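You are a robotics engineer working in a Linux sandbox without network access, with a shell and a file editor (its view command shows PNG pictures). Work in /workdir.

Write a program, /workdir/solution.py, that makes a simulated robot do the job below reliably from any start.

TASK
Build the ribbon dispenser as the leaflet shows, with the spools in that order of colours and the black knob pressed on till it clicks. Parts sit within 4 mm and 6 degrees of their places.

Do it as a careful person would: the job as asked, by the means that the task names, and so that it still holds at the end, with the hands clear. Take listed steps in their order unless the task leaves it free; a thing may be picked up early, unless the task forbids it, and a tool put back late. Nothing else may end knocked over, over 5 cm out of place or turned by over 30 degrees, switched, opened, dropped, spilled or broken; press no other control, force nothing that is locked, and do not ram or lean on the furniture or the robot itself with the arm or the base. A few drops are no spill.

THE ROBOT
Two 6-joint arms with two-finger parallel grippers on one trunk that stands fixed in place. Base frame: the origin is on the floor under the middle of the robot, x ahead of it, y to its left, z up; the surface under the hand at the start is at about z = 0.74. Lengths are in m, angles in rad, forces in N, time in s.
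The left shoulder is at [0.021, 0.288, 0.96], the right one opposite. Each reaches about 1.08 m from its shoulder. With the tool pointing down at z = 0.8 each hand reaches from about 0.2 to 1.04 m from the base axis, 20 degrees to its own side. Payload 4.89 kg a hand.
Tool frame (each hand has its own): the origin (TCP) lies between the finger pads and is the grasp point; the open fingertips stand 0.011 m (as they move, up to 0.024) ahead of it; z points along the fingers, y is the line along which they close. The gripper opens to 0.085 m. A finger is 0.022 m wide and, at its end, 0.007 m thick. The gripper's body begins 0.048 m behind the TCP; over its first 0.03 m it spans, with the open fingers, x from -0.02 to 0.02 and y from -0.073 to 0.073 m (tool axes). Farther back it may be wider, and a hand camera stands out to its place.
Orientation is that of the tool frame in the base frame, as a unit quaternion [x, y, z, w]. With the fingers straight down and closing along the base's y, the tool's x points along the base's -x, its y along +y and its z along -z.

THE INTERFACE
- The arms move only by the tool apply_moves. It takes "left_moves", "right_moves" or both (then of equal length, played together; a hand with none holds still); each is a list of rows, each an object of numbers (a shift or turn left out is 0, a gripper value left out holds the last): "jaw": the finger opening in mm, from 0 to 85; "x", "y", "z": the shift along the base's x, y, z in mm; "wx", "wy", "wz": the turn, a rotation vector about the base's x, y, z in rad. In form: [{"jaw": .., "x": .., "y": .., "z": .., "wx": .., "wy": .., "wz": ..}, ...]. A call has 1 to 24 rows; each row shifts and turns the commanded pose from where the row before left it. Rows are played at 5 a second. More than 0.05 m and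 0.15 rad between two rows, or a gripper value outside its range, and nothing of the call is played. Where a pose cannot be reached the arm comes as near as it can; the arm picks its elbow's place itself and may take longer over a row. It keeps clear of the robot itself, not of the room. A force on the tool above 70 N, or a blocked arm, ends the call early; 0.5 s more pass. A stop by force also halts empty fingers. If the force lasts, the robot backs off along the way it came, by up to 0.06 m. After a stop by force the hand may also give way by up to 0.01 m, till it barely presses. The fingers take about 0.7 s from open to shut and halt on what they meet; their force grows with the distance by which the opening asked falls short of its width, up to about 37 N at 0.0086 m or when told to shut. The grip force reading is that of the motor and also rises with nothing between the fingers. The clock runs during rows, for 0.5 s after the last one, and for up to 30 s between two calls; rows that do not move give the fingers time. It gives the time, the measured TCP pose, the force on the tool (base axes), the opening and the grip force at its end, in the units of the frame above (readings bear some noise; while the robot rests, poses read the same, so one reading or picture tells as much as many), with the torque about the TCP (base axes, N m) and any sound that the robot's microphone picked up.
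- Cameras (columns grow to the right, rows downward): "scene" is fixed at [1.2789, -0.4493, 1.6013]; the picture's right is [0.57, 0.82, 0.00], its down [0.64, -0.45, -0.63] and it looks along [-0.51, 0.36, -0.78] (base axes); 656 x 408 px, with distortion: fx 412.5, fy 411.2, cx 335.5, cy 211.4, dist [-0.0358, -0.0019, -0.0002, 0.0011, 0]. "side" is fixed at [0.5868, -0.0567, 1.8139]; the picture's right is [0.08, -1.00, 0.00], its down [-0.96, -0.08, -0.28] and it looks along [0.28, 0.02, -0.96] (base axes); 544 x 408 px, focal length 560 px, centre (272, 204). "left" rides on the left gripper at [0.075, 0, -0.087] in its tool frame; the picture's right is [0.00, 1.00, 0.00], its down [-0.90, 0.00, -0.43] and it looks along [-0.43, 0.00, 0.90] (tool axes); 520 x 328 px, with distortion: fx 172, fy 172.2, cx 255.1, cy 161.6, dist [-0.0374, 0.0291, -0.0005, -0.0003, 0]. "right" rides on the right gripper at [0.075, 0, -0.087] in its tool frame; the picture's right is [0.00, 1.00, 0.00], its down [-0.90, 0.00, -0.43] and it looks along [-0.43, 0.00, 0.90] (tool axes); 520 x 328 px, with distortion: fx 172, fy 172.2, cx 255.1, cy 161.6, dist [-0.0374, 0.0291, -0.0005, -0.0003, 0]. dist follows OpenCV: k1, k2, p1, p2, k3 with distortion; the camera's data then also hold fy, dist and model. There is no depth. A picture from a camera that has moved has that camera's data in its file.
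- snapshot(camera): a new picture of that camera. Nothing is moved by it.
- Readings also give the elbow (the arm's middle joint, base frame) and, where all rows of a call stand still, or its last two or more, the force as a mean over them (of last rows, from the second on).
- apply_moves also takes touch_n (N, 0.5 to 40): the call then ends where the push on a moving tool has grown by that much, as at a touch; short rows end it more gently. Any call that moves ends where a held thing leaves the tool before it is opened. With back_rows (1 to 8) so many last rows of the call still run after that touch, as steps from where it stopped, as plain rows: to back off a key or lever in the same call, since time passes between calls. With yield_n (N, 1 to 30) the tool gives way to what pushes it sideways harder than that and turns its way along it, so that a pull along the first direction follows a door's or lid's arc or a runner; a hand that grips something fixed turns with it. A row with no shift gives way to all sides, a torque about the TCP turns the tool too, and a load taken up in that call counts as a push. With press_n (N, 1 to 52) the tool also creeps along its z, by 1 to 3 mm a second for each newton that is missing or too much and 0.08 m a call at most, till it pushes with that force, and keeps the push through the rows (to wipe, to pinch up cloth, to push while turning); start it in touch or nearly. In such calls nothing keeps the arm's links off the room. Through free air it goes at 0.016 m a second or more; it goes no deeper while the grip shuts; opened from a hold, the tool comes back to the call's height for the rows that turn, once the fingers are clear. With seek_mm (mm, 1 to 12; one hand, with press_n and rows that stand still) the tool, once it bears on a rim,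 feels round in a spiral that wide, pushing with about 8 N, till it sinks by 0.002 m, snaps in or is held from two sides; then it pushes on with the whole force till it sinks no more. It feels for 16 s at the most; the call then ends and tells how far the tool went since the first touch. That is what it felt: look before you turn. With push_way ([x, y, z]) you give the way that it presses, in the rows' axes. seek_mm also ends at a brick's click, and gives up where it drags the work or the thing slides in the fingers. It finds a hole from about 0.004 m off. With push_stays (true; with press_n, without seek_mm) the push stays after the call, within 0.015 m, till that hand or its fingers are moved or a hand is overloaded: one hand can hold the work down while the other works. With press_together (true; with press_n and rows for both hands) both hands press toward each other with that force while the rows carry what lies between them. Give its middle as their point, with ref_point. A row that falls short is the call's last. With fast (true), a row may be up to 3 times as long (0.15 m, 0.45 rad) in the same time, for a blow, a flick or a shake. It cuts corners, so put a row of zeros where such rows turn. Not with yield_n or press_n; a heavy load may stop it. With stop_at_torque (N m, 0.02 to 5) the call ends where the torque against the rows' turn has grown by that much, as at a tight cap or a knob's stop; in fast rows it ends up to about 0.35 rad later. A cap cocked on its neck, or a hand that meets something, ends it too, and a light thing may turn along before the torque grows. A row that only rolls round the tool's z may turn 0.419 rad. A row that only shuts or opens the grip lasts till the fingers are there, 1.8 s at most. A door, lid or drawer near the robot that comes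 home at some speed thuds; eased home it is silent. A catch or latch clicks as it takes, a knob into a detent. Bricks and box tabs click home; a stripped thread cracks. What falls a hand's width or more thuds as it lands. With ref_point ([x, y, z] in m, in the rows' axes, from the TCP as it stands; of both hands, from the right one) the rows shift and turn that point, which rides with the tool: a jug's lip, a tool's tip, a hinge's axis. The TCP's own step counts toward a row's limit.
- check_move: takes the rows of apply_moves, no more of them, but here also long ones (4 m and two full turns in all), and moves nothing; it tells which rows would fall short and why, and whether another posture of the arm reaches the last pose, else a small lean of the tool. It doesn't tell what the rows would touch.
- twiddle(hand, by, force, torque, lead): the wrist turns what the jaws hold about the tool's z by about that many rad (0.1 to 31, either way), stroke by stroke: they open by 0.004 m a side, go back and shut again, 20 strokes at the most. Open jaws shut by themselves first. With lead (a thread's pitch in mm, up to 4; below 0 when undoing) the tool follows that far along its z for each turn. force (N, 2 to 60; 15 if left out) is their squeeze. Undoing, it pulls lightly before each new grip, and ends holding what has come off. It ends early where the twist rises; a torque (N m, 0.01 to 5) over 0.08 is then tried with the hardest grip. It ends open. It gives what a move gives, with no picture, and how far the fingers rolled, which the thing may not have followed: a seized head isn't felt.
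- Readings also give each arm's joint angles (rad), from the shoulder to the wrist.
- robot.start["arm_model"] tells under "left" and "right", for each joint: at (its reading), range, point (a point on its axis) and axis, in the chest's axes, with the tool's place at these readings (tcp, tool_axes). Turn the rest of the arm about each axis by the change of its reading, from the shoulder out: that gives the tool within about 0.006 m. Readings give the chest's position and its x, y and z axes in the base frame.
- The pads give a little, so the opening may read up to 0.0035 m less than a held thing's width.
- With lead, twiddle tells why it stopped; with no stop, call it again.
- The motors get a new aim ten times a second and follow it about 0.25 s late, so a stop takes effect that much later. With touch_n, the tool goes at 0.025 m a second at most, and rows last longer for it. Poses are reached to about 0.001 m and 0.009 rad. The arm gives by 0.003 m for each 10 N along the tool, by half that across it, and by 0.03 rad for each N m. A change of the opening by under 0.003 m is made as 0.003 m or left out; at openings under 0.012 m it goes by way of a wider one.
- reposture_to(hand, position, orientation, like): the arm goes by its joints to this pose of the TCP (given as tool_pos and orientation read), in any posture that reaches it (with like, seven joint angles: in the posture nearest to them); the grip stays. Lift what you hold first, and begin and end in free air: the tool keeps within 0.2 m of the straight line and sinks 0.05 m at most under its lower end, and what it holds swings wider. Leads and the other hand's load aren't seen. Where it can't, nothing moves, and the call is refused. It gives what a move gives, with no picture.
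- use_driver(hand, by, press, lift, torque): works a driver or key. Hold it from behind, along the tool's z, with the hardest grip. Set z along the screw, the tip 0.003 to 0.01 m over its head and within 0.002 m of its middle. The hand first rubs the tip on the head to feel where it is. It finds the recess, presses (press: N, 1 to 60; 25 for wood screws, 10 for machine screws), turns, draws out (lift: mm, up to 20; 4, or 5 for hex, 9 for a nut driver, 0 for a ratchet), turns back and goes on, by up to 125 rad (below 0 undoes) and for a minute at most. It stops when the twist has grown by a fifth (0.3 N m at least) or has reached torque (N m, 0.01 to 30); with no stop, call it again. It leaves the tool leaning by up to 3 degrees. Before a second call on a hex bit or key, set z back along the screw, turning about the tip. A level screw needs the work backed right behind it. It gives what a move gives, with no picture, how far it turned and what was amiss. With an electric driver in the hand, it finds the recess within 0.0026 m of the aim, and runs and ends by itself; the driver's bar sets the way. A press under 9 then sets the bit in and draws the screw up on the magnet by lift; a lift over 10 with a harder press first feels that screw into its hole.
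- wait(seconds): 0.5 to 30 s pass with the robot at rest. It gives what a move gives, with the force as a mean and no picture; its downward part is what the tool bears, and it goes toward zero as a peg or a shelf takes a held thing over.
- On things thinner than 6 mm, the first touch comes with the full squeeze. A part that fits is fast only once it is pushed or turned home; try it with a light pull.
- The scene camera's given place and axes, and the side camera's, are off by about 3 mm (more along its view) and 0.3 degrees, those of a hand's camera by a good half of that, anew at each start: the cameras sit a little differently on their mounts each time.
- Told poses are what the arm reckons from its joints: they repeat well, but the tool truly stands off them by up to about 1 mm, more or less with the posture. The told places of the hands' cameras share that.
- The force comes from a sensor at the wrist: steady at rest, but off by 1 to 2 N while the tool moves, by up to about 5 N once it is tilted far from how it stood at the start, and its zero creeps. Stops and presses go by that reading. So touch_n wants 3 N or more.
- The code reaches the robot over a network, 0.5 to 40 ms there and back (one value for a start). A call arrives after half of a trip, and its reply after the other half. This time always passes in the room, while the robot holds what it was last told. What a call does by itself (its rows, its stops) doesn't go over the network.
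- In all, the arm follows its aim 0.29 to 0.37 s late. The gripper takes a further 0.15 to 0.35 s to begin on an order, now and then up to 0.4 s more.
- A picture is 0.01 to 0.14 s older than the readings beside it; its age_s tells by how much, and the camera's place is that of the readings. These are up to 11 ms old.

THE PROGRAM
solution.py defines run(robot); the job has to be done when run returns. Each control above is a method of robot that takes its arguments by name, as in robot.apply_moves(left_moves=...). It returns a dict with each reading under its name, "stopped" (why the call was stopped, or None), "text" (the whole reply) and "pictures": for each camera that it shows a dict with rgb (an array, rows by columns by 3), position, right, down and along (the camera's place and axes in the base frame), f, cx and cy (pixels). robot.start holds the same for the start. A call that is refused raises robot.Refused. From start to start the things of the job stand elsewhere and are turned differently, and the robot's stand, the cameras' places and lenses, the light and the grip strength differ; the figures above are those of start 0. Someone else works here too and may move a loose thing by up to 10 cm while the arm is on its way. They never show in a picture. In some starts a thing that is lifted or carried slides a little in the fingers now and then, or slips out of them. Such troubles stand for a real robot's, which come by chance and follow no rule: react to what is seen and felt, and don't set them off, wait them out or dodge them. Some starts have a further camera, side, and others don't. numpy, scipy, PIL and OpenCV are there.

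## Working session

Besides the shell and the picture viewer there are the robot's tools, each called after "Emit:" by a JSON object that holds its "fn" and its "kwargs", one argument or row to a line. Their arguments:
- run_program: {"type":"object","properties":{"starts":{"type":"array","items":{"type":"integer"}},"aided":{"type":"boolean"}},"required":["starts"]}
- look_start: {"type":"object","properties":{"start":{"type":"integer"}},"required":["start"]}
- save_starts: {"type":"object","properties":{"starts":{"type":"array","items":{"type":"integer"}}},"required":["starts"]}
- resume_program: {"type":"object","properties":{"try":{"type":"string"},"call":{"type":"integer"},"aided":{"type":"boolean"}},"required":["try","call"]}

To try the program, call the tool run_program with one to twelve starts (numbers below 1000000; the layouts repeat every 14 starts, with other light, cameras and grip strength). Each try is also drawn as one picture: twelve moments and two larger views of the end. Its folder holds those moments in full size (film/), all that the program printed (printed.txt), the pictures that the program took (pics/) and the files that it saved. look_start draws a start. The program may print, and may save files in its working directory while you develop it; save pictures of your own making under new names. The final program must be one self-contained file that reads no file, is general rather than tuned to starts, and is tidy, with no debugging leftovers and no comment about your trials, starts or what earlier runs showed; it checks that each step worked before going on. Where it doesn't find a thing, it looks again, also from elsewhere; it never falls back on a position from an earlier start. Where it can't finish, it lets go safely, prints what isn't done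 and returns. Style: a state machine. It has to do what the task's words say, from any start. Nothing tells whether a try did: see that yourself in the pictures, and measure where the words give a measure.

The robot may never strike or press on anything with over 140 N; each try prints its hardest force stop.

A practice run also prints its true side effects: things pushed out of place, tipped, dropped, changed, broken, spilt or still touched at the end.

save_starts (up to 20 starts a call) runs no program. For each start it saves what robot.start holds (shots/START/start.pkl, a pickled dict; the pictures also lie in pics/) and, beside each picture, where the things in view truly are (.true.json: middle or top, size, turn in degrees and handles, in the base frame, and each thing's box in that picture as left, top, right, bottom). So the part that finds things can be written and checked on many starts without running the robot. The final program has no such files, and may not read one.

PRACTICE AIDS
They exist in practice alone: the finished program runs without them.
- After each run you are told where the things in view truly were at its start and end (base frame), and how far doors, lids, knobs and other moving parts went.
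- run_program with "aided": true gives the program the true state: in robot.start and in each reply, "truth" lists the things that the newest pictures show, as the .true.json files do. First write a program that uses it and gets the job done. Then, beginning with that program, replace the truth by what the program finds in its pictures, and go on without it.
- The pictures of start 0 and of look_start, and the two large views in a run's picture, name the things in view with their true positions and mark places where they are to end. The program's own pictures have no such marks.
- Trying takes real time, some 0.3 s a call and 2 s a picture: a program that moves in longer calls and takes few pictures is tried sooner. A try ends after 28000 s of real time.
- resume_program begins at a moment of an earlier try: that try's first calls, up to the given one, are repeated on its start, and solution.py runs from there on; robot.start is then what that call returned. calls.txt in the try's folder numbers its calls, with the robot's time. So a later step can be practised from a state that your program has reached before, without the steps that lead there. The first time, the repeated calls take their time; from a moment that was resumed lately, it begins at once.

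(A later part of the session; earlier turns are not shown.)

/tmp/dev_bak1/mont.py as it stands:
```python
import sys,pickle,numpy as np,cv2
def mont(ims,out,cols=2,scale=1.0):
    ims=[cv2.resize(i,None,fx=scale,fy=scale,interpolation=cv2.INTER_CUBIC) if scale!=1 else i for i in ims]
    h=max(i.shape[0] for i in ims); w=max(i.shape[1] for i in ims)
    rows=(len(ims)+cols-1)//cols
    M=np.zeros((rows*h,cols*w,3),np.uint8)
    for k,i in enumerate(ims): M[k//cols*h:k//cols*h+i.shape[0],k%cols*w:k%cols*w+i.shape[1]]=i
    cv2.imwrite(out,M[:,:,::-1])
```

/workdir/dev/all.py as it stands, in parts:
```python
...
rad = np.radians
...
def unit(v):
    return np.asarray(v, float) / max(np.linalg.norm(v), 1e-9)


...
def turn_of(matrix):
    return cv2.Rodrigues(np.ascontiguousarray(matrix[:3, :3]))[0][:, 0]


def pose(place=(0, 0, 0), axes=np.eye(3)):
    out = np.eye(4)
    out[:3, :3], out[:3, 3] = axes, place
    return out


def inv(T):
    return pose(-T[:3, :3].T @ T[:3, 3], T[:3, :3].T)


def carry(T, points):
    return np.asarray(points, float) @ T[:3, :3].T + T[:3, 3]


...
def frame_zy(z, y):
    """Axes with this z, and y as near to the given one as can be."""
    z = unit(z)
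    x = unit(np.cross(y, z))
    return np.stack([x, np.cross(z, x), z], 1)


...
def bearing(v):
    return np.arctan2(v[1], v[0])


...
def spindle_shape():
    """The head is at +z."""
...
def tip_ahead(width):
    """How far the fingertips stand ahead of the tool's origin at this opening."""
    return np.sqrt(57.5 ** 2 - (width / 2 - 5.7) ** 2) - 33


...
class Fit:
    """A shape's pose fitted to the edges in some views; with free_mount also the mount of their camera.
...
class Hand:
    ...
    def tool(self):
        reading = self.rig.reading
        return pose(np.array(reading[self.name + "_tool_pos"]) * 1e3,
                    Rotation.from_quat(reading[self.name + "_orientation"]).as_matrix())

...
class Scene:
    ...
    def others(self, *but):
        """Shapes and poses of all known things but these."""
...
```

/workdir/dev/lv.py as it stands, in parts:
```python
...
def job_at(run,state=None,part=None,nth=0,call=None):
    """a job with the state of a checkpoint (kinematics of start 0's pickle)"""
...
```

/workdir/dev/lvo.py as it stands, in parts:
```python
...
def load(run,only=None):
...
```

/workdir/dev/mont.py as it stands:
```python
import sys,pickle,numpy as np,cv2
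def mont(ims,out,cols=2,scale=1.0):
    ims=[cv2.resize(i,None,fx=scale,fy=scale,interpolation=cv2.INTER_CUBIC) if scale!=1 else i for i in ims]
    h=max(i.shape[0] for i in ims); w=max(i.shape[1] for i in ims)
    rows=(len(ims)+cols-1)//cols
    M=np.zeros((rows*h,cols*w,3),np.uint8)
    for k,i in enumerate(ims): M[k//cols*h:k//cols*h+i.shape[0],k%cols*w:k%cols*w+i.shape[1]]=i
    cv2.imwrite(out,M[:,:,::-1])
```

```bash
cd /workdir/dev; cat p3_vision.py; cat ../runs/025_start149/pics/461_left.json
```

```text
# ---------------------------------------------------------------- pictures and edge fitting

class View:
    """A picture with its camera. A hand camera's place is corrected by the mount found for it."""

    def __init__(self, picture, mount=None, blockers=()):
        self.rgb = np.ascontiguousarray(picture["rgb"])
        self.told = pose(np.asarray(picture["position"]) * 1e3, Rotation.from_matrix(
            np.stack([picture["right"], picture["down"], picture["along"]], 1)).as_matrix())
        self.focal = np.array([picture["f"], picture.get("fy", picture["f"])])
        self.centre = np.array([picture["cx"], picture["cy"]])
        self.dist = np.array(picture.get("dist", np.zeros(5)), float)
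        self.mount = np.eye(4) if mount is None else mount
        self.blockers = list(blockers)
        self.tone = cv2.GaussianBlur(self.rgb.astype(np.float32), (0, 0), 0.6)

    @property
    def camera(self):
        return self.told @ self.mount

    def pixels(self, points):
        """Where points of the base frame show; far outside the picture if they are behind the camera."""
        local = carry(inv(self.camera), points)
        depth = np.maximum(local[..., 2], 1e-3)
        x, y = np.clip(local[..., 0] / depth, -4, 4), np.clip(local[..., 1] / depth, -4, 4)
        k1, k2, p1, p2, k3 = self.dist
        r2 = np.minimum(x * x + y * y, 4.0)
        bend = 1 + r2 * (k1 + r2 * (k2 + r2 * k3))
        flat = np.stack([x * bend + 2 * p1 * x * y + p2 * (r2 + 2 * x * x),
                         y * bend + 2 * p2 * x * y + p1 * (r2 + 2 * y * y)], -1)
        return np.where(local[..., 2:] > 5, flat * self.focal + self.centre, -1e4)

    def inside(self, pixels, margin=3):
        return ((pixels > margin) & (pixels < np.array(self.rgb.shape[1::-1]) - 1 - margin)).all(-1)

    def sample(self, image, pixels):
        pixels = pixels.astype(np.float32)
        return cv2.remap(image, pixels[..., 0], pixels[..., 1], cv2.INTER_LINEAR, borderMode=cv2.BORDER_REPLICATE)

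    def shows(self, points, grow=4):
        """Which of the points are in the picture and not behind a gripper."""
        return self.inside(self.pixels(points)) & ~self.hidden(points, grow=grow)

    def at(self, image, points):
        return self.sample(image, self.pixels(points)[None])[0]

    def under(self, image, points):
        """The pixels nearest to where the points show."""
        column, row = np.clip(self.pixels(points), 0, np.array(self.rgb.shape[1::-1]) - 1).round().astype(int).T
        return image[row, column]

    @cached_property
    def colour(self):
        """Per pixel the logarithms of red / green, blue / green and brightness, relative to the table top."""
        grid = np.array(list(product(range(660, 960, 10), range(-500, 500, 10), (TABLE,))))
        grid = grid[self.shows(grid)]
        seen = 4 + (self.at(self.tone, grid) if len(grid) > 40 else self.tone[::8, ::8].reshape(-1, 3))
        seen = seen[seen.mean(1) >= np.median(seen.mean(1))]
        vivid = seen.max(1) / seen.min(1)
        log = np.log((self.tone + 4) / np.median(seen[vivid <= np.median(vivid)], 0)).astype(np.float32)
        return np.dstack([log[..., 0] - log[..., 1], log[..., 2] - log[..., 1], log.mean(2)])

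    @cached_property
    def clear(self):
        """1 for the pixels that no gripper covers."""
        rows, columns = np.mgrid[0:self.rgb.shape[0]:4, 0:self.rgb.shape[1]:4]
        lens = np.array([[self.focal[0], 0, self.centre[0]], [0, self.focal[1], self.centre[1]], [0, 0, 1]])
        flat = cv2.undistortPoints(np.dstack([columns, rows]).reshape(-1, 1, 2) + 1.5, lens, self.dist)[:, 0]
        covered = self.hidden(carry(self.camera, 600 * np.c_[flat, np.ones(len(flat))]), grow=3).reshape(rows.shape)
        clear = cv2.resize((~covered).astype(np.float32), self.rgb.shape[1::-1], interpolation=cv2.INTER_NEAREST)
        return np.pad(clear[2:-2, 2:-2], 2)

    @cached_property
    def edges(self):
        """For eight directions, how much each pixel speaks for or against an edge that runs that way."""
        smooth = cv2.GaussianBlur(self.colour, (0, 0), 0.7) * np.float32([1.2, 1.2, 1])
        dx, dy = (cv2.Sobel(smooth, cv2.CV_32F, k, 1 - k) / 8 for k in (1, 0))
        xx, yy, xy = (dx * dx).sum(2), (dy * dy).sum(2), (dx * dy).sum(2)
        power, across = np.hypot(xx - yy, 2 * xy), np.arctan2(2 * xy, xx - yy) / 2
        strength = power / (power + 0.03 ** 2)
        maps = np.array([cv2.GaussianBlur(cv2.dilate(strength * np.sin(across - np.float32(k * np.pi / 8)) ** 8,
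                                                     np.ones((3, 3))), (0, 0), 0.7) for k in range(8)])
        return (maps - cv2.blur(maps.mean(0), (15, 15)) - 0.15) * self.clear

    def hidden(self, points, others=(), grow=1.5):
        eye = self.camera[:3, 3]
        out = np.zeros(len(points), bool)
        for shape, T in list(self.blockers) + list(others):
            back = inv(T)
            out |= shape.hides(carry(back, eye), carry(back, points), grow)
        return out

    def visible_edges(self, shape, T, others=()):
        """The shape's edge points (and their directions) that nothing hides, in its own frame."""
        eye = carry(inv(T), self.camera[:3, 3])
        points, ways = shape.outline(eye)
        keep = self.inside(self.pixels(carry(T, points))) & ~shape.hides(eye, points, -0.4)
        points, ways = points[keep], ways[keep]
        keep = ~self.hidden(carry(T, points)) & ~self.hidden(carry(T, points), others, 0.3)
        return points[keep], ways[keep]

    def match(self, points, ways, reach):
        """For each edge point: the image normal, the way to the best edge along it, and that edge's strength."""
        at = self.pixels(points)
        along = self.pixels(points + 0.5 * ways) - at
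        along /= np.maximum(np.linalg.norm(along, axis=1, keepdims=True), 1e-6)
        normal = along[:, ::-1] * [1, -1]
        steps = np.arange(-reach - 1.5, reach + 1.51, 0.5)
        line = at[:, None] + steps[:, None] * normal[:, None]
        profile = sum(self.sample(self.tone, line + k * along[:, None]) for k in (-1, 0, 1)) / 3
        slope = profile[:, 3:] - profile[:, :-3]
        grey = slope.mean(2, keepdims=True)
        strength = np.sqrt((grey[..., 0] ** 2 + 1.5 * ((slope - grey) ** 2).sum(2)))
        offsets = (steps[3:] + steps[:-3])[1:-1] / 2
        before, here, after = strength[:, :-2], strength[:, 1:-1], strength[:, 2:]
        contrast = here / ((profile[:, 3:] + profile[:, :-3]).mean(2)[:, 1:-1] / 2 + 25)
        merit = np.where((here >= before) & (here > after),
                         np.minimum(contrast, 0.25) * np.exp(-0.5 * (offsets / reach) ** 2), 0)
        row, best = np.arange(len(at)), merit.argmax(1)
        b, h, a = before[row, best], here[row, best], after[row, best]
        fine = 0.25 * (b - a) / np.minimum(b - 2 * h + a, -1e-6)
        return normal, offsets[best] + fine.clip(-0.3, 0.3), (merit[row, best] > 0) * contrast[row, best]


class Fit:
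    """A shape's pose fitted to the edges in some views; with free_mount also the mount of their camera.

    slack is how far (mm, rad; along `axes` and about them at `pivot`) the pose may lie from the guess. share is
    the part of the edges that match, and weakest the same for those that fix the least supported direction."""

    def __init__(self, shape, guess, views, slack, reaches=(5, 3, 2, 1.5), others=(), axes=np.eye(3),
                 pivot=None, free_mount=False):
        self.pose = guess.copy()
        pivot = guess[:3, 3] if pivot is None else pivot
        hinge = carry(inv(guess), pivot)
        spin = np.kron(np.eye(2), axes)
        prior = np.zeros((12, 12))
        prior[:6, :6] = spin @ np.diag(1 / np.square(slack)) @ spin.T
        prior[6:, 6:] = np.diag(1 / np.square([2, 2, 2, .004, .004, .004]))
        size = 12 if free_mount else 6
        for reach in reaches:
            edges = [view.visible_edges(shape, self.pose, others) for view in views]
            for _ in range(3):
                about, mount = carry(self.pose, hinge), views[0].mount
                rows, misses, weights = self._terms(views, edges, reach, about)
                off = np.r_[about - pivot, turn_of(self.pose @ inv(guess)),
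                            mount[:3, 3], turn_of(mount)]
                normal = ((rows.T * weights) @ rows + prior)[:size, :size]
                step = np.linalg.solve(normal, ((rows.T * weights) @ misses - prior @ off)[:size])
                self.pose = pose(about + step[:3], turn(step[3:6])) @ shifted(self.pose, -about)
                if free_mount:
                    mount[:] = mount @ pose(step[6:9], turn(step[9:]))
        rows, misses, _ = self._terms(views, edges, 2, pivot)
        good, pulls = (np.abs(misses) < 0.8) & (self.strength > 0.045), rows[:, :3]
        self.count, self.tried = int(good.sum()), len(good)
        self.share = self.count / max(self.tried, 1)
        self.last_share = good[-len(edges[-1][0]):].mean() if len(edges[-1][0]) > 40 else self.share
        self.weakest = eigvalsh(pulls[good].T @ pulls[good] + self.share * np.eye(3), pulls.T @ pulls + np.eye(3))[0]

    def _terms(self, views, edges, reach, about):
        rows, misses, strengths = [np.zeros((0, 12))], [np.zeros(0)], [np.zeros(0)]
        for view, (points, ways) in zip(views, edges):
            if len(points):
                points, ways = carry(self.pose, points), ways @ self.pose[:3, :3].T
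                normal, miss, strength = view.match(points, ways, reach)
                at = view.pixels(points)
                pull = np.stack([((view.pixels(points + 0.1 * e) - at) * normal).sum(1) * 10 for e in (X, Y, Z)], 1)
                local, lens = pull @ view.camera[:3, :3], carry(inv(view.camera), points)
                rows.append(np.hstack([pull, np.cross(points - about, pull),
                                       -local, -np.cross(lens, local)]))
                misses.append(miss)
                strengths.append(strength)
        misses, self.strength = np.concatenate(misses), np.concatenate(strengths)
        trust = np.clip((self.strength - 0.025) / 0.12, 0, 1)
        return np.vstack(rows), misses, trust / (1 + (misses / (0.3 * reach)) ** 2)
{"position": [0.5439, -0.1395, 0.8883], "right": [0.1728, 0.985, -0.0049], "down": [0.3559, -0.0577, 0.9328], "along": [0.9184, -0.163, -0.3604], "f": 172.0, "cx": 255.1, "cy": 161.6, "fy": 172.2, "dist": [-0.0374, 0.0291, -0.0005, -0.0003, 0], "model": "radial", "age_s": 0.099}
```

```bash
cd /workdir/dev; cat > ../solution.py <<'E'
import numpy as np
def show(r):
    print(*[(np.array(r[k])*m).round(1).tolist() for k,m in (('right_tool_pos',1e3),('right_contact_force',1),('left_tool_pos',1e3),('left_contact_force',1))], r['stopped'] and r['stopped'][:20])
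def truth(robot):
    r=robot.snapshot(camera='side')
    print('  ',[(t['name'][:7],t['centre'],t['tilt']) for t in r.get('truth',[]) if t['name'] in('spindle','dispenser base') or 'cheek' in t['name'] and t['centre'][1]<-.05])
def run(robot):
    show(robot.start); truth(robot); robot.snapshot(camera='left')
    for f in (6,8):
        r=robot.apply_moves(right_moves=[{'y':5.0}]*20,touch_n=f); show(r); truth(robot); robot.snapshot(camera='left')
E
cat > /tmp/a6.py <<'E'
import pickle,numpy as np
np.set_printoptions(precision=1,suppress=True,linewidth=200)
CK=pickle.load(open('/workdir/runs/028_start149/ckpt.pkl','rb')); L=pickle.load(open('/workdir/runs/028_start149/log.pkl','rb'))
for c in CK:
    if 440<c['call']<530: print(c['call'],c['state'],c['hands'][0]['aim'][:3,3],c['hands'][1]['aim'][:3,3],c['things'][0]['pose'][:3,3])
for k in range(145,158): print(k,np.array(L[k]['read']['left_tool_pos'])*1e3,np.array(L[k]['read']['right_tool_pos'])*1e3,[ (t['centre']) for t in L[k]['truth'] or [] if 'base' in t['name'] or 'spindle' in t['name']])
E
./py /tmp/a6.py
```

```text
443 CHECK [675.4 -49.9 900.1] [ 781.9 -112.7  843.1] [765.3 -61.1 759.8]
445 NEXT [675.4 -49.9 900.1] [ 781.9 -112.7  843.1] [765.  -60.9 760.2]
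445 INSPECT [675.4 -49.9 900.1] [ 781.9 -112.7  843.1] [765.  -60.9 760.2]
452 TAKE [ 410.  390. 1000.] [ 821.7 -301.4  862. ] [765.  -60.9 760.2]
462 FIT [ 410.  390. 1000.] [ 810.2 -399.8  792.6] [765.  -60.9 760.2]
487 FIT [783.3  55.  819.7] [ 778.9 -328.9  800. ] [765.  -60.9 760.2]
515 CHECK [784.6  66.7 820. ] [ 782.6 -152.   854.2] [766.5 -49.3 760.2]
517 AUDIT [784.6  66.7 820. ] [ 782.6 -152.   854.2] [765.4 -41.6 759.3]
524 NEXT [ 410.  390. 1000.] [762.4 -28.8 880.9] [765.2 -41.4 760.2]
524 INSPECT [ 410.  390. 1000.] [762.4 -28.8 880.9] [765.2 -41.4 760.2]
145 [411.8 392.6 998.5] [ 808.6 -398.2  856.1] [[0.765, -0.061, 0.755], [0.817, -0.309, 0.76]]
146 [411.7 392.8 998.5] [ 809.2 -398.3  804.8] [[0.765, -0.061, 0.755], [0.817, -0.309, 0.76]]
147 [ 660.1 -160.3  879.7] [ 779.1 -330.5  802.9] [[0.765, -0.061, 0.755], [0.777, -0.241, 0.786]]
148 [ 660.1 -160.3  879.7] [ 779.1 -330.5  802.9] [[0.765, -0.061, 0.755], [0.777, -0.241, 0.786]]
149 [ 660.6 -159.7  879.3] [ 778.  -320.9  802.2] [[0.765, -0.061, 0.755], [0.778, -0.231, 0.789]]
150 [ 660.6 -159.7  879.3] [ 778.  -320.9  802.2] [[0.765, -0.061, 0.755], [0.778, -0.231, 0.789]]
151 [ 661.5 -157.1  880.4] [ 778.7 -329.6  801.5] [[0.765, -0.049, 0.755], [0.781, -0.241, 0.79]]
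152 [ 661.5 -157.1  880.4] [ 778.7 -329.6  801.5] [[0.765, -0.049, 0.755], [0.781, -0.241, 0.79]]
153 [ 661.4 -157.1  880.2] [ 780.4 -308.8  801.6] [[0.765, -0.049, 0.755], [0.78, -0.22, 0.788]]
154 [ 661.4 -157.1  880.2] [ 780.4 -308.8  801.6] [[0.765, -0.049, 0.755], [0.78, -0.22, 0.788]]
155 [787.3  73.5 819.6] [ 781.8 -153.7  855.1] [[0.765, -0.041, 0.755], [0.782, -0.044, 0.785]]
156 [787.3  73.5 819.6] [ 781.8 -153.7  855.1] [[0.765, -0.041, 0.755], [0.782, -0.044, 0.785]]
157 [412.8 395.8 999.6] [772.7 -53.1 881.2] [[0.765, -0.041, 0.755], [0.782, -0.044, 0.785]]
```

Emit:
{"fn": "resume_program", "kwargs": {
  "try": "025_start149",
  "call": 469,
  "aided": true
}}

```text
start 149: the program ran to its end; ended at 752 s after 8 calls; force stops 0; side effects: disp base is still touched; disp spindle is still touched; picture: runs/029_start149/film.png
truly, at the start (base frame, m): dispenser base middle [0.905, -0.067, 0.755], turned -25.0 degrees; purple satin spool middle [0.825, 0.303, 0.757], turned 30.0 degrees; teal satin spool middle [0.818, 0.207, 0.757], turned 45.0 degrees; yellow satin spool middle [0.93, 0.368, 0.757], turned 149.0 degrees; pink satin spool middle [0.768, 0.08, 0.751], turned -169.0 degrees; red satin spool middle [0.954, 0.267, 0.754], turned -176.0 degrees; beech cheek middle [0.904, -0.234, 0.777], turned -94.0 degrees; beech cheek middle [0.899, -0.294, 0.777], turned -94.0 degrees; spindle middle [0.817, -0.308, 0.76], turned -4.0 degrees; brass guide bar middle [0.763, -0.304, 0.76], turned 176.0 degrees; end knob middle [1.042, -0.305, 0.75], turned -82.0 degrees
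truly, at the end (base frame, m): dispenser base middle [0.763, -0.037, 0.755], turned -89.0 degrees; purple satin spool middle [0.781, 0.015, 0.786], turned 1.0 degrees; teal satin spool middle [0.779, -0.011, 0.785], turned 0.0 degrees; yellow satin spool middle [0.78, -0.038, 0.785], turned 1.0 degrees; pink satin spool middle [0.781, -0.064, 0.785], turned -179.0 degrees; red satin spool middle [0.78, -0.088, 0.786], turned 1.0 degrees; beech cheek middle [0.764, 0.032, 0.777], turned -89.0 degrees; beech cheek middle [0.765, -0.106, 0.778], turned -89.0 degrees; spindle middle [0.778, -0.201, 0.788], turned -7.0 degrees; brass guide bar middle [0.762, -0.305, 0.76], turned 175.0 degrees; end knob middle [1.042, -0.305, 0.75], turned -82.0 degrees; frame board middle [0.847, -0.317, 0.749], turned -95.0 degrees; spool board middle [0.852, 0.253, 0.743], turned -90.0 degrees; leaflet middle [1.142, 0.042, 0.873], turned -86.0 degrees
[779.8, -308.1, 799.3] [-0.6, 1.0, -0.1] [783.8, 66.1, 767.7] [-1.4, 0.1, 0.2] None
   [('dispens', [0.763, -0.048, 0.755], 0), ('beech c', [0.764, -0.118, 0.777], 0), ('spindle', [0.778, -0.219, 0.787], 89)]
[779.2, -291.8, 799.5] [-0.5, 0.4, 0.0] [784.6, 68.1, 767.7] [-1.4, 2.7, 0.6] stopped in row 6 (ri
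   [('dispens', [0.763, -0.039, 0.755], 0), ('beech c', [0.765, -0.108, 0.778], 3), ('spindle', [0.778, -0.203, 0.788], 89)]
[779.8, -289.9, 799.6] [0.0, -0.4, -0.9] [784.5, 69.5, 767.8] [-0.8, 2.6, 0.9] stopped in row 3 (ri
   [('dispens', [0.763, -0.037, 0.755], 0), ('beech c', [0.765, -0.106, 0.778], 3), ('spindle', [0.778, -0.201, 0.788], 88)]
```

```bash
cd /workdir/runs; for d in 02[1-4]_start* 028_start149; do awk -v d=$d '/== FIT spindle/{f=1; printf "%s ", substr(d,1,3) substr(d,10)} /== (CHECK|RECOVER)/{if(f)print ""; f=0} f&&/ (push|seek) /{ $1=""; gsub(/\] \[.*/,"]"); printf "|%s", $0}' $d/notes.txt; done | cut -c1-230
```

```text
02170 | push 6 100.5 [ 1.3 -100.5 2.2]| push 8 98.9 [ 1.4 -98.9 2.7]| push 8 97.6 [ 1.5 -97.6 3. ]| seek 93.8 [ 4. -93.7 2.6]02170 | push 6 -5.1 [-0.7 5.1 0.8]| push 6 -2.8 [-1.3 2.8 1.2]
02171 
02171 | push 6 -4.9 [1.7 4.9 0.1]| push 6 -1.3 [-0.2 1.3 0.3]
02172 | push 6 -2.8 [-1.8 2.7 0.6]| push 6 -2.3 [-1.2 2.2 0.8]
02173 | push 6 -3.4 [-1. 3.4 0.8]| push 6 -3.7 [-1.4 3.7 0.3]
02174 | push 6 -4.6 [-1.5 4.5 1.9]| push 6 -3.6 [0.6 3.6 0.1]
02176 | push 6 -4.7 [1.8 4.7 0.6]| push 6 -3.2 [0.1 3.2 1.2]
02177 | push 6 -4.7 [0.4 4.7 0.9]| push 6 -1.8 [ 0.3 1.8 -0. ]
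02178 | push 6 -4.8 [0.4 4.8 0.3]| push 6 -3.2 [-0.1 3.2 1.5]
02179 | push 6 105.5 [ -0.5 -105.5 0.2]| push 8 103.7 [ -0.2 -103.7 0.4]| push 8 102.7 [ -0. -102.7 0.7]| seek 99.0 [ -0.2 -99. -0.5]02179 | push 6 -4.6 [0.9 4.6 1.3]| push 6 -3.2 [0.5 3.2 0.1]
02180 | push 6 -4.9 [0.2 4.9 0.2]| push 6 -2.3 [3. 2.2 1. ]
02181 | push 6 -2.9 [0.4 2.9 0.4]| push 6 -2.9 [ 0.6 2.9 -0.1]
02275 
02275 | push 6 -3.7 [-1. 3.7 -0. ]| push 6 -2.3 [-3.4 2.3 -0.2]
02282 | push 6 -4.5 [-0.2 4.5 0.1]| push 6 -2.4 [0.4 2.4 1.1]
02283 | push 6 -3.3 [-0.5 3.3 1. ]| push 6 -3.1 [ 2.4 3.1 -0.2]
02284 | push 6 -3.1 [0.3 3.1 0.1]| push 6 -3.3 [-0.1 3.3 0.5]
02285 | push 6 -2.6 [-1.7 2.7 -0. ]| push 6 -3.3 [0.8 3.3 1.5]
02286 | push 6 -4.9 [0.1 5. 0.1]| push 6 -3.6 [-1.5 3.5 -0.4]
02287 | push 6 -2.8 [0.2 2.8 0.8]| push 6 -3.1 [-1. 3.1 -0.2]
02288 | push 6 -4.7 [-1.8 4.6 1.8]| push 6 -2.5 [-0.1 2.5 0.3]
02289 | push 6 -4.9 [-0.1 4.9 0.1]| push 6 -3.2 [ 0.3 3.2 -0.4]
02290 | push 6 -4.9 [-0.1 4.9 0.3]| push 6 -2.2 [-0.4 2.2 1.3]
02291 | push 6 -3.7 [-0.7 3.8 1.9]| push 6 -2.7 [-1.1 2.7 1.8]
02292 | push 6 -4.1 [0.4 4.1 0.2]| push 6 -3.1 [0.4 3.1 0.9]
023128 | push 6 -3.8 [-1.2 3.8 0.6]| push 6 -2.2 [0.2 2.2 0.6]
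023129 | push 6 -3.4 [-0.8 3.4 1. ]| push 6 -1.9 [-0.1 1.9 -0.7]
023130 | push 6 -4.0 [-1.1 4. -0.5]| push 6 -1.9 [ 0.7 1.9 -0.8]
023131 | push 6 -4.8 [0.9 4.8 0.1]| push 6 -2.9 [ 1.1 2.9 -0.4]
023132 | push 6 -4.9 [-0.9 4.9 1.6]| push 6 -0.2 [-0.4 0.2 0. ]
02393 | push 6 -4.2 [0.8 4.2 0.8]| push 6 -2.7 [-1.2 2.7 1.4]
02394 | push 6 -3.1 [0.3 3.1 0.9]| push 6 -0.3 [1.1 0.3 2. ]
02395 | push 6 -4.3 [-1.5 4.3 0.9]| push 6 -2.5 [-1.4 2.5 0.9]
02396 | push 6 -2.5 [ 0.1 2.5 -0.5]| push 6 -0.3 [-0.4 0.4 1. ]
02397 | push 6 -3.9 [-1.5 3.9 0.4]| push 6 -3.6 [-1.1 3.6 0.3]
02398 | push 6 -4.5 [1.9 4.5 2.2]| push 6 -1.2 [1.7 1.2 2. ]
02399 | push 6 -2.8 [-1.2 2.8 1.6]| push 6 -2.5 [1.2 2.5 1. ]
024133 | push 6 -3.3 [0.7 3.3 1.5]| push 6 -2.5 [-1.8 2.5 0.3]
024134 | push 6 -3.4 [1.5 3.4 0.7]| push 6 -2.9 [2.1 2.9 0.9]
024135 
024135 | push 6 -3.7 [-0.1 3.7 1.7]| push 6 -2.4 [-0. 2.4 0.4]
024136 | push 6 -3.7 [-0. 3.7 0.4]| push 6 -2.3 [-0.2 2.3 1. ]
024137 | push 6 -3.3 [0.5 3.3 0.7]| push 6 -0.0 [0.9 0. 1.1]
024138 | push 6 -3.1 [-2. 3.1 1.3]| push 6 -0.4 [-0.6 0.4 0.7]
024139 
024139 | push 6 -3.0 [-0.1 3. 0.9]| push 6 -2.8 [ 0.5 2.8 -0.1]
024140 | push 6 -4.8 [1.5 4.8 1. ]| push 6 -2.8 [-0.3 2.8 0.5]
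024141 
024141 | push 6 -4.6 [-0.2 4.6 0.3]| push 6 -2.7 [-1.4 2.7 -0.6]
024142 | push 6 -4.0 [-0.2 4. 1.4]| push 6 -2.6 [0.2 2.6 0.5]
024143 | push 6 -4.6 [0.8 4.5 1.6]| push 6 -3.6 [-0.2 3.6 -0.4]
024144 | push 6 -2.6 [-0.4 2.6 1.6]| push 6 -2.9 [-0.3 3. 1.6]
028149 | push 6 103.3 [ -1.4 -103.3 1.4]| push 8 101.1 [ -1.3 -101.1 1.9]| push 8 99.6 [ -1.9 -99.6 2. ]| seek 95.7 [ -1.1 -95.7 0. ]028149 | push 6 100.1 [ -0.7 -100.1 0.7]| push 8 -3.4 [-0.9 3.4 0.6]| push 6 -4.9 [-1.3 4.9 0.8]
```

```bash
cd /workdir/dev; cat > /tmp/a7.py <<'E'
import pickle,glob,numpy as np
np.set_printoptions(precision=1,suppress=True,linewidth=200)
for d in sorted(glob.glob('/workdir/runs/02[1-3]_start*')):
    CK=pickle.load(open(d+'/ckpt.pkl','rb')); L=pickle.load(open(d+'/log.pkl','rb'))
    out=[]
    for h,s in (('left',1),('right',-1)):
        P=np.array([l['read'][h+'_tool_pos'] for l in L])*1e3-[410,390*s,1000]
        P=P[np.linalg.norm(P,axis=1)<25]
        out+=[P[np.linalg.norm(P,axis=1).argmax()]]
    b=[c['things'][0]['pose'][1,3] for c in CK if c['state'] in('FIT','NEXT') and c['part'] in (9,10)]
    print(d[14:],*out,'base slide %.1f'%(b[-1]-b[0]) if b else '')
E
./py /tmp/a7.py
```

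```text
021_start70 [1.8 4.3 2.6] [-2.2  0.7 -1.9] base slide 12.9
021_start71 [-2.  -2.5  2. ] [-1.2 -0.8 -2.6] base slide -2.2
021_start72 [ 0.1  0.2 -3.7] [-0.8 -0.5 -2.7] base slide -2.7
021_start73 [-5.   2.4  2. ] [ 1.7  1.4 -0.9] base slide -0.5
021_start74 [ 2.1  1.8 -1.1] [ 1.9 -0.6 -1.9] base slide 1.8
021_start75 [-2.  -0.8  1.3] [-0.3  2.1 -2.5] 
021_start76 [-4.3  1.6 -0.3] [-0.9 -0.7 -0.8] base slide -2.1
021_start77 [ 0.1  0.1 -3. ] [-0.2  2.3 -0.5] base slide -0.0
021_start78 [-4.7  2.4  0.5] [-0.8  1.3  1.1] base slide 0.8
021_start79 [-1.3  5.2  0.1] [-0.8  1.3 -0.1] base slide 13.0
021_start80 [ 1.1 -0.3  1.2] [-1.5  3.1 -0.1] base slide 0.4
021_start81 [-1.   0.7 -4.1] [ 2.  -0.7  0.6] base slide -0.7
022_start75 [ 0.1  5.6 -0.4] [ 1.4  2.4 -0.3] base slide 0.0
022_start82 [-0.4  2.6  0.9] [ 1.4  0.  -0.9] base slide -1.2
022_start83 [ 1.1  4.3 -1.8] [1.8 1.1 1. ] base slide 1.3
022_start84 [0.2 3.9 0.1] [ 2.7  1.  -1.8] base slide 1.2
022_start85 [ 2.4 -1.   0.4] [-0.4 -1.7 -1.2] base slide 1.8
022_start86 [-1.6  0.2  1.4] [-3.2  0.4  0.2] base slide 0.5
022_start87 [ 5.1 -0.6  4. ] [-0.9 -2.1  0.1] base slide -1.8
022_start88 [-2.4  1.7 -2.9] [-0.6  1.3 -0.7] base slide -2.6
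022_start89 [-2.2  0.3 -5. ] [ 1.7  0.2 -1.1] base slide -0.9
022_start90 [ 5.7  1.8 -0.8] [ 1.1  0.9 -0.6] base slide -0.8
022_start91 [ 2.7 -0.4  0.9] [ 1.   1.6 -0.1] base slide -0.9
022_start92 [-0.5  2.2 -1.7] [ 0.8  3.9 -1.4] base slide 1.6
023_start128 [ 4.6  1.5 -3.9] [-1.5  1.7  0.3] base slide 2.1
023_start129 [ 0.4 -1.2  1.5] [ 1.6  0.5 -0.2] base slide -3.2
023_start130 [-3.8  0.7  0.1] [ 1.5 -0.6 -0.9] base slide -2.5
023_start131 [-2.3  3.9  2.4] [ 3.  -1.9  0.2] base slide 0.3
023_start132 [-3.  -1.5 -0.8] [ 0.4  1.7 -1.3] base slide -1.0
023_start93 [ 3.5 -1.  -1.3] [-3.2  2.3  0.9] base slide -2.2
023_start94 [ 3.6 -2.4 -1.3] [-0.7  1.9  0.4] base slide -5.0
023_start95 [-1.7  2.9  2.6] [1.6 2.  0.1] base slide -0.4
023_start96 [ 1.6 -3.9 -0.8] [-0.2 -2.  -0.5] base slide -5.6
023_start97 [ 3.3  1.9 -3.4] [-1.8  1.8 -0.2] base slide 1.1
023_start98 [ 1.  -0.3 -3.1] [ 0.1  1.6 -1. ] base slide -1.1
023_start99 [-6.7  1.5 -0.1] [ 1.4 -0.2 -3. ] base slide -0.9
```

Emit:
{"fn": "resume_program", "kwargs": {
  "try": "025_start149",
  "call": 472,
  "aided": true
}}

```text
start 149: the program ran to its end; ended at 772 s after 8 calls; force stops 0; side effects: disp base is still touched; disp spindle is still touched; picture: runs/030_start149/film.png
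truly, at the start (base frame, m): dispenser base middle [0.905, -0.067, 0.755], turned -25.0 degrees; purple satin spool middle [0.825, 0.303, 0.757], turned 30.0 degrees; teal satin spool middle [0.818, 0.207, 0.757], turned 45.0 degrees; yellow satin spool middle [0.93, 0.368, 0.757], turned 149.0 degrees; pink satin spool middle [0.768, 0.08, 0.751], turned -169.0 degrees; red satin spool middle [0.954, 0.267, 0.754], turned -176.0 degrees; beech cheek middle [0.904, -0.234, 0.777], turned -94.0 degrees; beech cheek middle [0.899, -0.294, 0.777], turned -94.0 degrees; spindle middle [0.817, -0.308, 0.76], turned -4.0 degrees; brass guide bar middle [0.763, -0.304, 0.76], turned 176.0 degrees; end knob middle [1.042, -0.305, 0.75], turned -82.0 degrees
truly, at the end (base frame, m): dispenser base middle [0.763, -0.033, 0.755], turned -90.0 degrees; purple satin spool middle [0.78, 0.019, 0.786], turned 0.0 degrees; teal satin spool middle [0.779, -0.007, 0.785], turned 0.0 degrees; yellow satin spool middle [0.78, -0.033, 0.785], turned 1.0 degrees; pink satin spool middle [0.781, -0.06, 0.785], turned -180.0 degrees; red satin spool middle [0.78, -0.084, 0.786], turned 1.0 degrees; beech cheek middle [0.764, 0.036, 0.777], turned -90.0 degrees; beech cheek middle [0.764, -0.102, 0.778], turned -90.0 degrees; spindle middle [0.779, -0.197, 0.79], turned -7.0 degrees; brass guide bar middle [0.762, -0.305, 0.76], turned 175.0 degrees; end knob middle [1.042, -0.305, 0.75], turned -82.0 degrees; frame board middle [0.847, -0.317, 0.749], turned -95.0 degrees; spool board middle [0.852, 0.253, 0.743], turned -90.0 degrees; leaflet middle [1.142, 0.042, 0.873], turned -86.0 degrees
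[780.0, -286.6, 801.4] [-0.6, -6.7, -1.2] [784.5, 70.3, 768.1] [-1.7, 7.0, 0.3] None
   [('dispens', [0.763, -0.037, 0.755], 0), ('beech c', [0.764, -0.105, 0.778], 5), ('spindle', [0.779, -0.199, 0.789], 89)]
[780.3, -285.6, 801.9] [0.1, -0.7, -1.2] [784.5, 71.3, 768.0] [-1.2, 3.0, 0.3] stopped in row 3 (ri
   [('dispens', [0.763, -0.035, 0.755], 0), ('beech c', [0.764, -0.104, 0.778], 4), ('spindle', [0.779, -0.199, 0.79], 89)]
[779.9, -283.7, 801.9] [0.1, 0.3, 0.2] [784.9, 73.8, 768.1] [-0.8, 3.5, 0.2] stopped in row 3 (ri
   [('dispens', [0.763, -0.033, 0.755], 0), ('beech c', [0.764, -0.102, 0.778], 3), ('spindle', [0.779, -0.197, 0.79], 88)]
```

```bash
cd /workdir/dev; cat > /tmp/a8.py <<'E'
from lv import *
import glob
rows=[]
for d in sorted(glob.glob('/workdir/runs/02[1-4]_start*'))+['/workdir/runs/028_start149']:
    CK=pickle.load(open(d+'/ckpt.pkl','rb')); L=pickle.load(open(d+'/log.pkl','rb'))
    ks=[k for k,l in enumerate(L) if any(f[0]=='held spindle' for f in l.get('fits',[]))]
    for k in ks:
        l=L[k]; S=[f[1] for f in l['fits'] if f[0]=='held spindle'][-1]
        if k+2 in ks and S[1,3]<[f[1] for f in L[k+2]['fits'] if f[0]=='held spindle'][-1][1,3]-4: continue
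        Bf,cam0=[(f[1],f[2]) for f in l['fits'] if f[0]=='base'][-1]; cam1=[f[2] for f in l['fits'] if f[0]=='held spindle'][-1]
        B=cam1@inv(cam0)@Bf
        tr={t['name']:t for t in (l['truth'] or [])+(L[k-1]['truth'] or [])}
        if 'spindle' not in tr or 'dispenser base' not in tr: continue
        ts,tb=np.array(tr['spindle']['centre'])*1e3,np.array(tr['dispenser base']['centre'])*1e3+5*Z
        e=(S[:3,3]-B[:3,3])-(ts-tb)
        rows.append(np.r_[e,B[:3,3]-tb,Bf[:3,3]-B[:3,3]])
        print(d[14:],k,'rel err',e,'base err',B[:3,3]-tb,'helper-base',Bf[:3,3]-B[:3,3],'yaw err %.1f'%np.degrees(bearing(B[:3,0])-rad(tr['dispenser base']['yaw'])),'tilt',np.degrees(turn_of(pose(axes=frame_zy(B[:3,2],Y))))[:2])
rows=np.array(rows); print(rows.mean(0).round(2),rows.std(0).round(2))
E
./py /tmp/a8.py
```

```text
021_start70 125 rel err [ 0.1 -1.   0.9] base err [ 0.6  0.9 -0.5] helper-base [-0.2 -0.8 -0.6] yaw err -0.1 tilt [-0.3  0.1]
021_start70 129 rel err [ 0.3 -0.7  0.1] base err [ 0.6 -0.  -0.5] helper-base [ 0.1  0.4 -0.9] yaw err -0.1 tilt [-0.2  0.1]
021_start71 186 rel err [ 1.4  2.9 -0.5] base err [ 0.5 -0.2 -1.4] helper-base [0.6 0.7 0. ] yaw err -0.8 tilt [-0.2 -0.3]
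021_start72 156 rel err [ 1.1 -1.3  0.9] base err [-0.1 -0.4 -0. ] helper-base [-0.3  0.1 -1.3] yaw err 0.1 tilt [-0.3 -0.4]
021_start73 155 rel err [-0.2 -0.7  1. ] base err [-0.2 -0.2 -0.5] helper-base [ 1.6 -0.3 -0.4] yaw err -0.5 tilt [-0.4 -1.2]
021_start74 124 rel err [-0.5 -0.4  1.2] base err [ 0.3  0.5 -0.2] helper-base [ 1.1  1.1 -1.6] yaw err -0.1 tilt [-0.1 -0.6]
021_start76 124 rel err [-0.6 -1.3  1.5] base err [-0.2  0.1 -0.9] helper-base [-0.  -0.4 -1.3] yaw err 0.4 tilt [-0.3 -0.3]
021_start77 124 rel err [ 0.3 -1.2  0.9] base err [ 0.5  0.2 -0.2] helper-base [-1.  -0.  -0.9] yaw err 0.3 tilt [-0.2  0.2]
021_start78 124 rel err [ 1.  -2.1  0.5] base err [ 1.3 -0.  -1.2] helper-base [-0.7 -0.   0.7] yaw err -0.1 tilt [-0.3 -0.7]
021_start79 140 rel err [ 1.1 -2.1 -0.8] base err [ 0.6 -0.4 -1.4] helper-base [ 1.3  0.2 -0.1] yaw err -0.9 tilt [-0.1 -1.2]
021_start79 144 rel err [-0.4 -1.8  0.7] base err [ 1.9 -0.6 -1.4] helper-base [-0.3 -0.  -0.4] yaw err -0.9 tilt [-0.1 -0.7]
021_start80 133 rel err [ 0.5 -2.5  0.9] base err [-0.3 -0.8 -1.3] helper-base [ 1.   1.6 -0.8] yaw err 0.1 tilt [-0.3 -0.9]
021_start81 124 rel err [ 0.1 -2.1  0.4] base err [ 0.5  0.4 -0.1] helper-base [ 0.5  0.3 -0.7] yaw err 0.1 tilt [ 0.1 -1.1]
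022_start75 145 rel err [ 0.7 -1.2  0.7] base err [-0.2  0.7  0.2] helper-base [ 0.6  0.7 -2.8] yaw err -0.2 tilt [-0.1  0.1]
022_start82 143 rel err [ 1.1  2.9 -0.7] base err [ 0.1 -0.2 -0.7] helper-base [0.2 0.9 0.2] yaw err 0.1 tilt [-0.   0.1]
022_start82 145 rel err [ 0.9 -1.1 -0.3] base err [ 0.1 -0.2 -0.7] helper-base [ 0.   0.6 -0.1] yaw err 0.1 tilt [-0.   0.1]
022_start83 122 rel err [ 0.3  3.4 -1.4] base err [ 0.5  0.9 -0.7] helper-base [ 1.7  0.6 -0.7] yaw err -0.7 tilt [-0.1 -1.1]
022_start83 124 rel err [ 0.1 -1.9  0.1] base err [ 0.5  0.9 -0.7] helper-base [ 1.5  0.5 -0.5] yaw err -0.7 tilt [-0.1 -1.1]
022_start84 124 rel err [ 1.  -1.7  0.5] base err [-0.2  0.  -0.2] helper-base [ 1.2  0.5 -0.9] yaw err -0.2 tilt [-0.2 -0.7]
022_start85 130 rel err [0.1 1.8 0.1] base err [ 0.7  0.1 -0.3] helper-base [ 0.2  1.6 -1. ] yaw err -0.2 tilt [-0.  -0.3]
022_start86 122 rel err [ 0.4 -0.9  0.3] base err [-0.6  0.   0.4] helper-base [ 0.6  0.3 -0.4] yaw err 0.2 tilt [ 0.1 -0.6]
022_start87 124 rel err [-0.6 -1.2  0.8] base err [1.1 0.3 0.1] helper-base [ 1.2  1.1 -0.4] yaw err -0.1 tilt [-0.  -1.5]
022_start88 139 rel err [ 0.5 -0.7 -0.1] base err [ 0.   0.2 -0. ] helper-base [ 0.9 -0.8 -0.5] yaw err -0.1 tilt [-0.2 -0.8]
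022_start89 124 rel err [0.4 0.3 0.5] base err [ 0.1  1.1 -1.7] helper-base [ 1.1 -1.1  0.6] yaw err 0.0 tilt [-0.2 -0.1]
022_start90 124 rel err [ 0.5 -0.2  0.6] base err [ 0.6  1.1 -1.1] helper-base [ 1.2 -0.6 -0. ] yaw err -0.1 tilt [-0.3 -0.3]
022_start91 124 rel err [-0.4 -1.   0.8] base err [ 0.7  0.8 -1.3] helper-base [0.5 0.3 0.7] yaw err -0.3 tilt [-0.3 -0.5]
022_start92 141 rel err [-0.4 -0.1  1.9] base err [ 0.6 -0.1 -0.4] helper-base [ 1.3  0.4 -0.9] yaw err 0.3 tilt [-0.3 -1.1]
023_start128 177 rel err [-0.1 -1.   1.3] base err [-0.5 -1.7 -1.5] helper-base [ 0.6  1.3 -0.6] yaw err 0.2 tilt [-0.2  0.2]
023_start129 127 rel err [ 0.1 -1.7  0. ] base err [ 0.3  0.5 -1. ] helper-base [ 0.9  0.6 -0.5] yaw err -0.2 tilt [-0.1 -1.5]
023_start130 133 rel err [ 1.6 -1.3 -0.1] base err [-0.6  0.2 -1.4] helper-base [ 1.9  0.5 -1.5] yaw err -0.4 tilt [ 0.  -0.5]
023_start131 133 rel err [ 0.8 -1.3  2.1] base err [-0.2  1.7 -0.7] helper-base [ 1.1 -1.1 -0.6] yaw err 0.1 tilt [-0.6 -0.6]
023_start132 139 rel err [-0.1 -2.   1.6] base err [ 0.4  0.2 -1.2] helper-base [ 1.1  1.9 -0.9] yaw err 0.1 tilt [-0.2  0.3]
023_start93 130 rel err [-0.3 -1.5  1.7] base err [ 0.4  0.3 -1. ] helper-base [-0.3  0.  -0.3] yaw err 0.3 tilt [-0.3 -0.2]
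023_start94 139 rel err [ 0.8 -1.3  1.5] base err [ 0.2  0.3 -0.7] helper-base [ 1.3 -0.8 -0. ] yaw err 0.3 tilt [-0.5 -0.3]
023_start95 139 rel err [ 0.5 -2.2  0.8] base err [-0.2  0.9 -1.2] helper-base [ 0.5 -0.4 -0.5] yaw err -0.2 tilt [-0.2 -0.8]
023_start96 124 rel err [ 0.1 -0.7  0.8] base err [-0.1  0.  -1.1] helper-base [ 1.7  0.6 -0.5] yaw err 0.2 tilt [-0.2 -0.6]
023_start97 130 rel err [-0.3 -1.6  1.4] base err [ 0.7  1.2 -1.6] helper-base [ 0.1  0.3 -1.1] yaw err -0.4 tilt [-0.1 -0.1]
023_start98 170 rel err [ 0.3 -1.4  1.9] base err [ 0.5 -0.9 -1. ] helper-base [-0.2  0.9 -0.5] yaw err 0.1 tilt [-0.5 -0. ]
023_start99 133 rel err [1.4 0.4 1. ] base err [ 0.   0.1 -1. ] helper-base [ 1.2  0.3 -0.7] yaw err 0.1 tilt [-0.3 -0.9]
024_start133 159 rel err [-0.7 -1.   1.3] base err [ 0.2 -0.7 -1.6] helper-base [ 0.   0.  -0.4] yaw err 0.0 tilt [-0.3  0.1]
024_start134 139 rel err [ 0.8 -2.2  0.6] base err [-0.4  0.4 -0.7] helper-base [0.4 1.2 0.2] yaw err 0.3 tilt [-0.1 -1.1]
024_start135 169 rel err [ 0.4 -0.6  1.1] base err [-0.2 -0.7 -1.2] helper-base [-0.3  0.3 -0.6] yaw err 0.3 tilt [-0.1 -0.3]
024_start136 158 rel err [ 0.8 -2.2  0.4] base err [-0.6  1.1 -1.5] helper-base [ 0.9 -1.2  0.1] yaw err -0.2 tilt [-0.2 -1. ]
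024_start137 141 rel err [ 1.7 -0.7  0.6] base err [-1.4  0.7 -0.8] helper-base [ 2.2 -0.4  0.1] yaw err 0.0 tilt [-0.3 -0.2]
024_start138 154 rel err [-2.4 -0.8  1.8] base err [ 1.6 -2.8 -2.7] helper-base [-0.8  1.8  0.8] yaw err -1.5 tilt [-0.4 -0.7]
024_start139 176 rel err [-0.5 -0.9  1.1] base err [-0.   0.3 -1.4] helper-base [0.5 1.3 0.8] yaw err -0.1 tilt [-0.1 -0. ]
024_start140 141 rel err [ 0.7 -0.2  1.5] base err [-0.1  1.1 -0.5] helper-base [-0.3 -0.4 -0.5] yaw err 0.3 tilt [-0.2 -0.1]
024_start141 154 rel err [ 0.1 -1.1  1.4] base err [ 0.7  0.7 -0.5] helper-base [ 0.1 -0.1 -0.4] yaw err -0.0 tilt [-0.1 -0. ]
024_start142 139 rel err [-0.2 -1.9  0.7] base err [ 0.1  0.8 -0.7] helper-base [0.6 0.8 0.3] yaw err 0.2 tilt [-0.3 -0.3]
024_start143 168 rel err [-0.1 -2.   0.3] base err [ 0.8 -0.4  1. ] helper-base [ 0.8  0.3 -0.9] yaw err -0.2 tilt [-0.1 -1.2]
024_start144 139 rel err [1.1 1.  1.5] base err [-0.6 -0.4 -0.4] helper-base [ 1.4  1.5 -2.4] yaw err 0.2 tilt [-0.4 -0.7]
028_start149 150 rel err [ 1.7 -1.1 -0.7] base err [-0.   0.1  0.2] helper-base [ 0.5  0.4 -0.7] yaw err -0.5 tilt [-0.4 -0.4]
028_start149 154 rel err [ 0.4 -1.4  0.2] base err [ 1.5 -0.3  0.2] helper-base [-0.1  0.9 -0.9] yaw err -0.5 tilt [-0.2 -0.2]
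[ 0.3 -0.9  0.7  0.2  0.1 -0.8  0.6  0.3 -0.5] [0.7 1.3 0.8 0.6 0.8 0.7 0.7 0.8 0.7]
```

```bash
cd /workdir/dev; cat > /tmp/a9.py <<'E'
from lv import *
import glob
res={}
SP=spindle_shape()
for d in sorted(glob.glob('/workdir/runs/02[1-4]_start*'))+['/workdir/runs/028_start149']:
    run=d[14:]
    CK=pickle.load(open(d+'/ckpt.pkl','rb')); L=pickle.load(open(d+'/log.pkl','rb'))
    ks=[k for k,l in enumerate(L) if any(f[0]=='held spindle' for f in l.get('fits',[]))]
    V=load(run,only=set(ks)|{k-1 for k in ks})
    cks=[c for c in CK if c['state']=='FIT' and c['part']==9]
    job=job_at(run,call=cks[-1]['call']); others=job.scene.others(job.scene.spindle)
    line=run
    for k in ks[1::2]:
        l=L[k]; S=[f[1] for f in l['fits'] if f[0]=='held spindle'][-1]
        Bf,cam0=[(f[1],f[2]) for f in l['fits'] if f[0]=='base'][-1]; cam1=[f[2] for f in l['fits'] if f[0]=='held spindle'][-1]
        B=cam1@inv(cam0)@Bf
        tr={t['name']:t for t in (l['truth'] or [])+(L[k-1]['truth'] or [])}
        if 'spindle' not in tr or 'dispenser base' not in tr: continue
        ts,tb=np.array(tr['spindle']['centre'])*1e3,np.array(tr['dispenser base']['centre'])*1e3+5*Z
        own,hel=V[k-1],V[k]; hel.told=cam1@inv(hel.mount); tool=own.tool
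        G=inv(tool)@S; ax=G[:3,2]; yaw=np.degrees(np.arcsin(ax[1]))
        head=carry(G,83*Z); ax2=unit(ax*[1,0,1]); G2=pose(head*[1,0,1]-83*ax2,frame_zy(ax2,G[:3,1]))
        pivot=(tip_ahead(23.2)-9)*Z
        err=lambda T:(T[:3,3]-B[:3,3])-(ts-tb)
        res.setdefault('logged',[]).append(np.r_[err(S),yaw]); line+=' | logged %s yaw %.1f pads %s'%(err(S),yaw,err(tool@G2))
        res.setdefault('pads',[]).append(np.r_[err(tool@G2),0])
        for sy,sl in ((.5,.03),(.5,.004),(.2,.002),(.1,.001),(.05,.0003)):
            f=Fit(SP,tool@G2,[own,hel],(4,sy,4,.015,.1,sl),others=others,axes=tool[:3,:3],pivot=carry(tool,pivot))
            res.setdefault((sy,sl),[]).append(np.r_[err(f.pose),np.degrees(np.arcsin((inv(tool)@f.pose)[1,2]))])
        line+=' tight %s'%err(f.pose)
    print(line)
for k,r in res.items(): r=np.array(r); print(k,np.round(r.mean(0),2).tolist(),np.round(r.std(0),2).tolist(),np.abs(r-r.mean(0)).max(0))
E
./py /tmp/a9.py
```

```text
021_start70 | logged [ 0.1 -1.   0.9] yaw 0.4 pads [-0.6 -1.   0.9] tight [-0.5 -0.9  1.2] | logged [ 0.3 -0.7  0.1] yaw -0.1 pads [ 0.  -0.7  0.1] tight [0.1 1.5 0.2]
021_start71 | logged [ 1.4  2.9 -0.5] yaw 0.7 pads [-0.3  2.9 -0.5] tight [-0.2 -0.9  0.3]
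021_start72 | logged [ 1.1 -1.3  0.9] yaw 0.2 pads [ 0.9 -1.3  0.9] tight [ 0.9 -1.4  1. ]
021_start73 | logged [-0.2 -0.7  1. ] yaw -0.3 pads [-0.8 -0.6  1. ] tight [-0.7 -0.6  1.2]
021_start74 | logged [-0.5 -0.4  1.2] yaw 0.2 pads [-0.5 -0.4  1.2] tight [-0.5 -0.8  1.2]Traceback (most recent call last):
  File "/tmp/a9.py", line 11, in <module>
    job=job_at(run,call=cks[-1]['call']); others=job.scene.others(job.scene.spindle)
                        ~~~^^^^
IndexError: list index out of range
```

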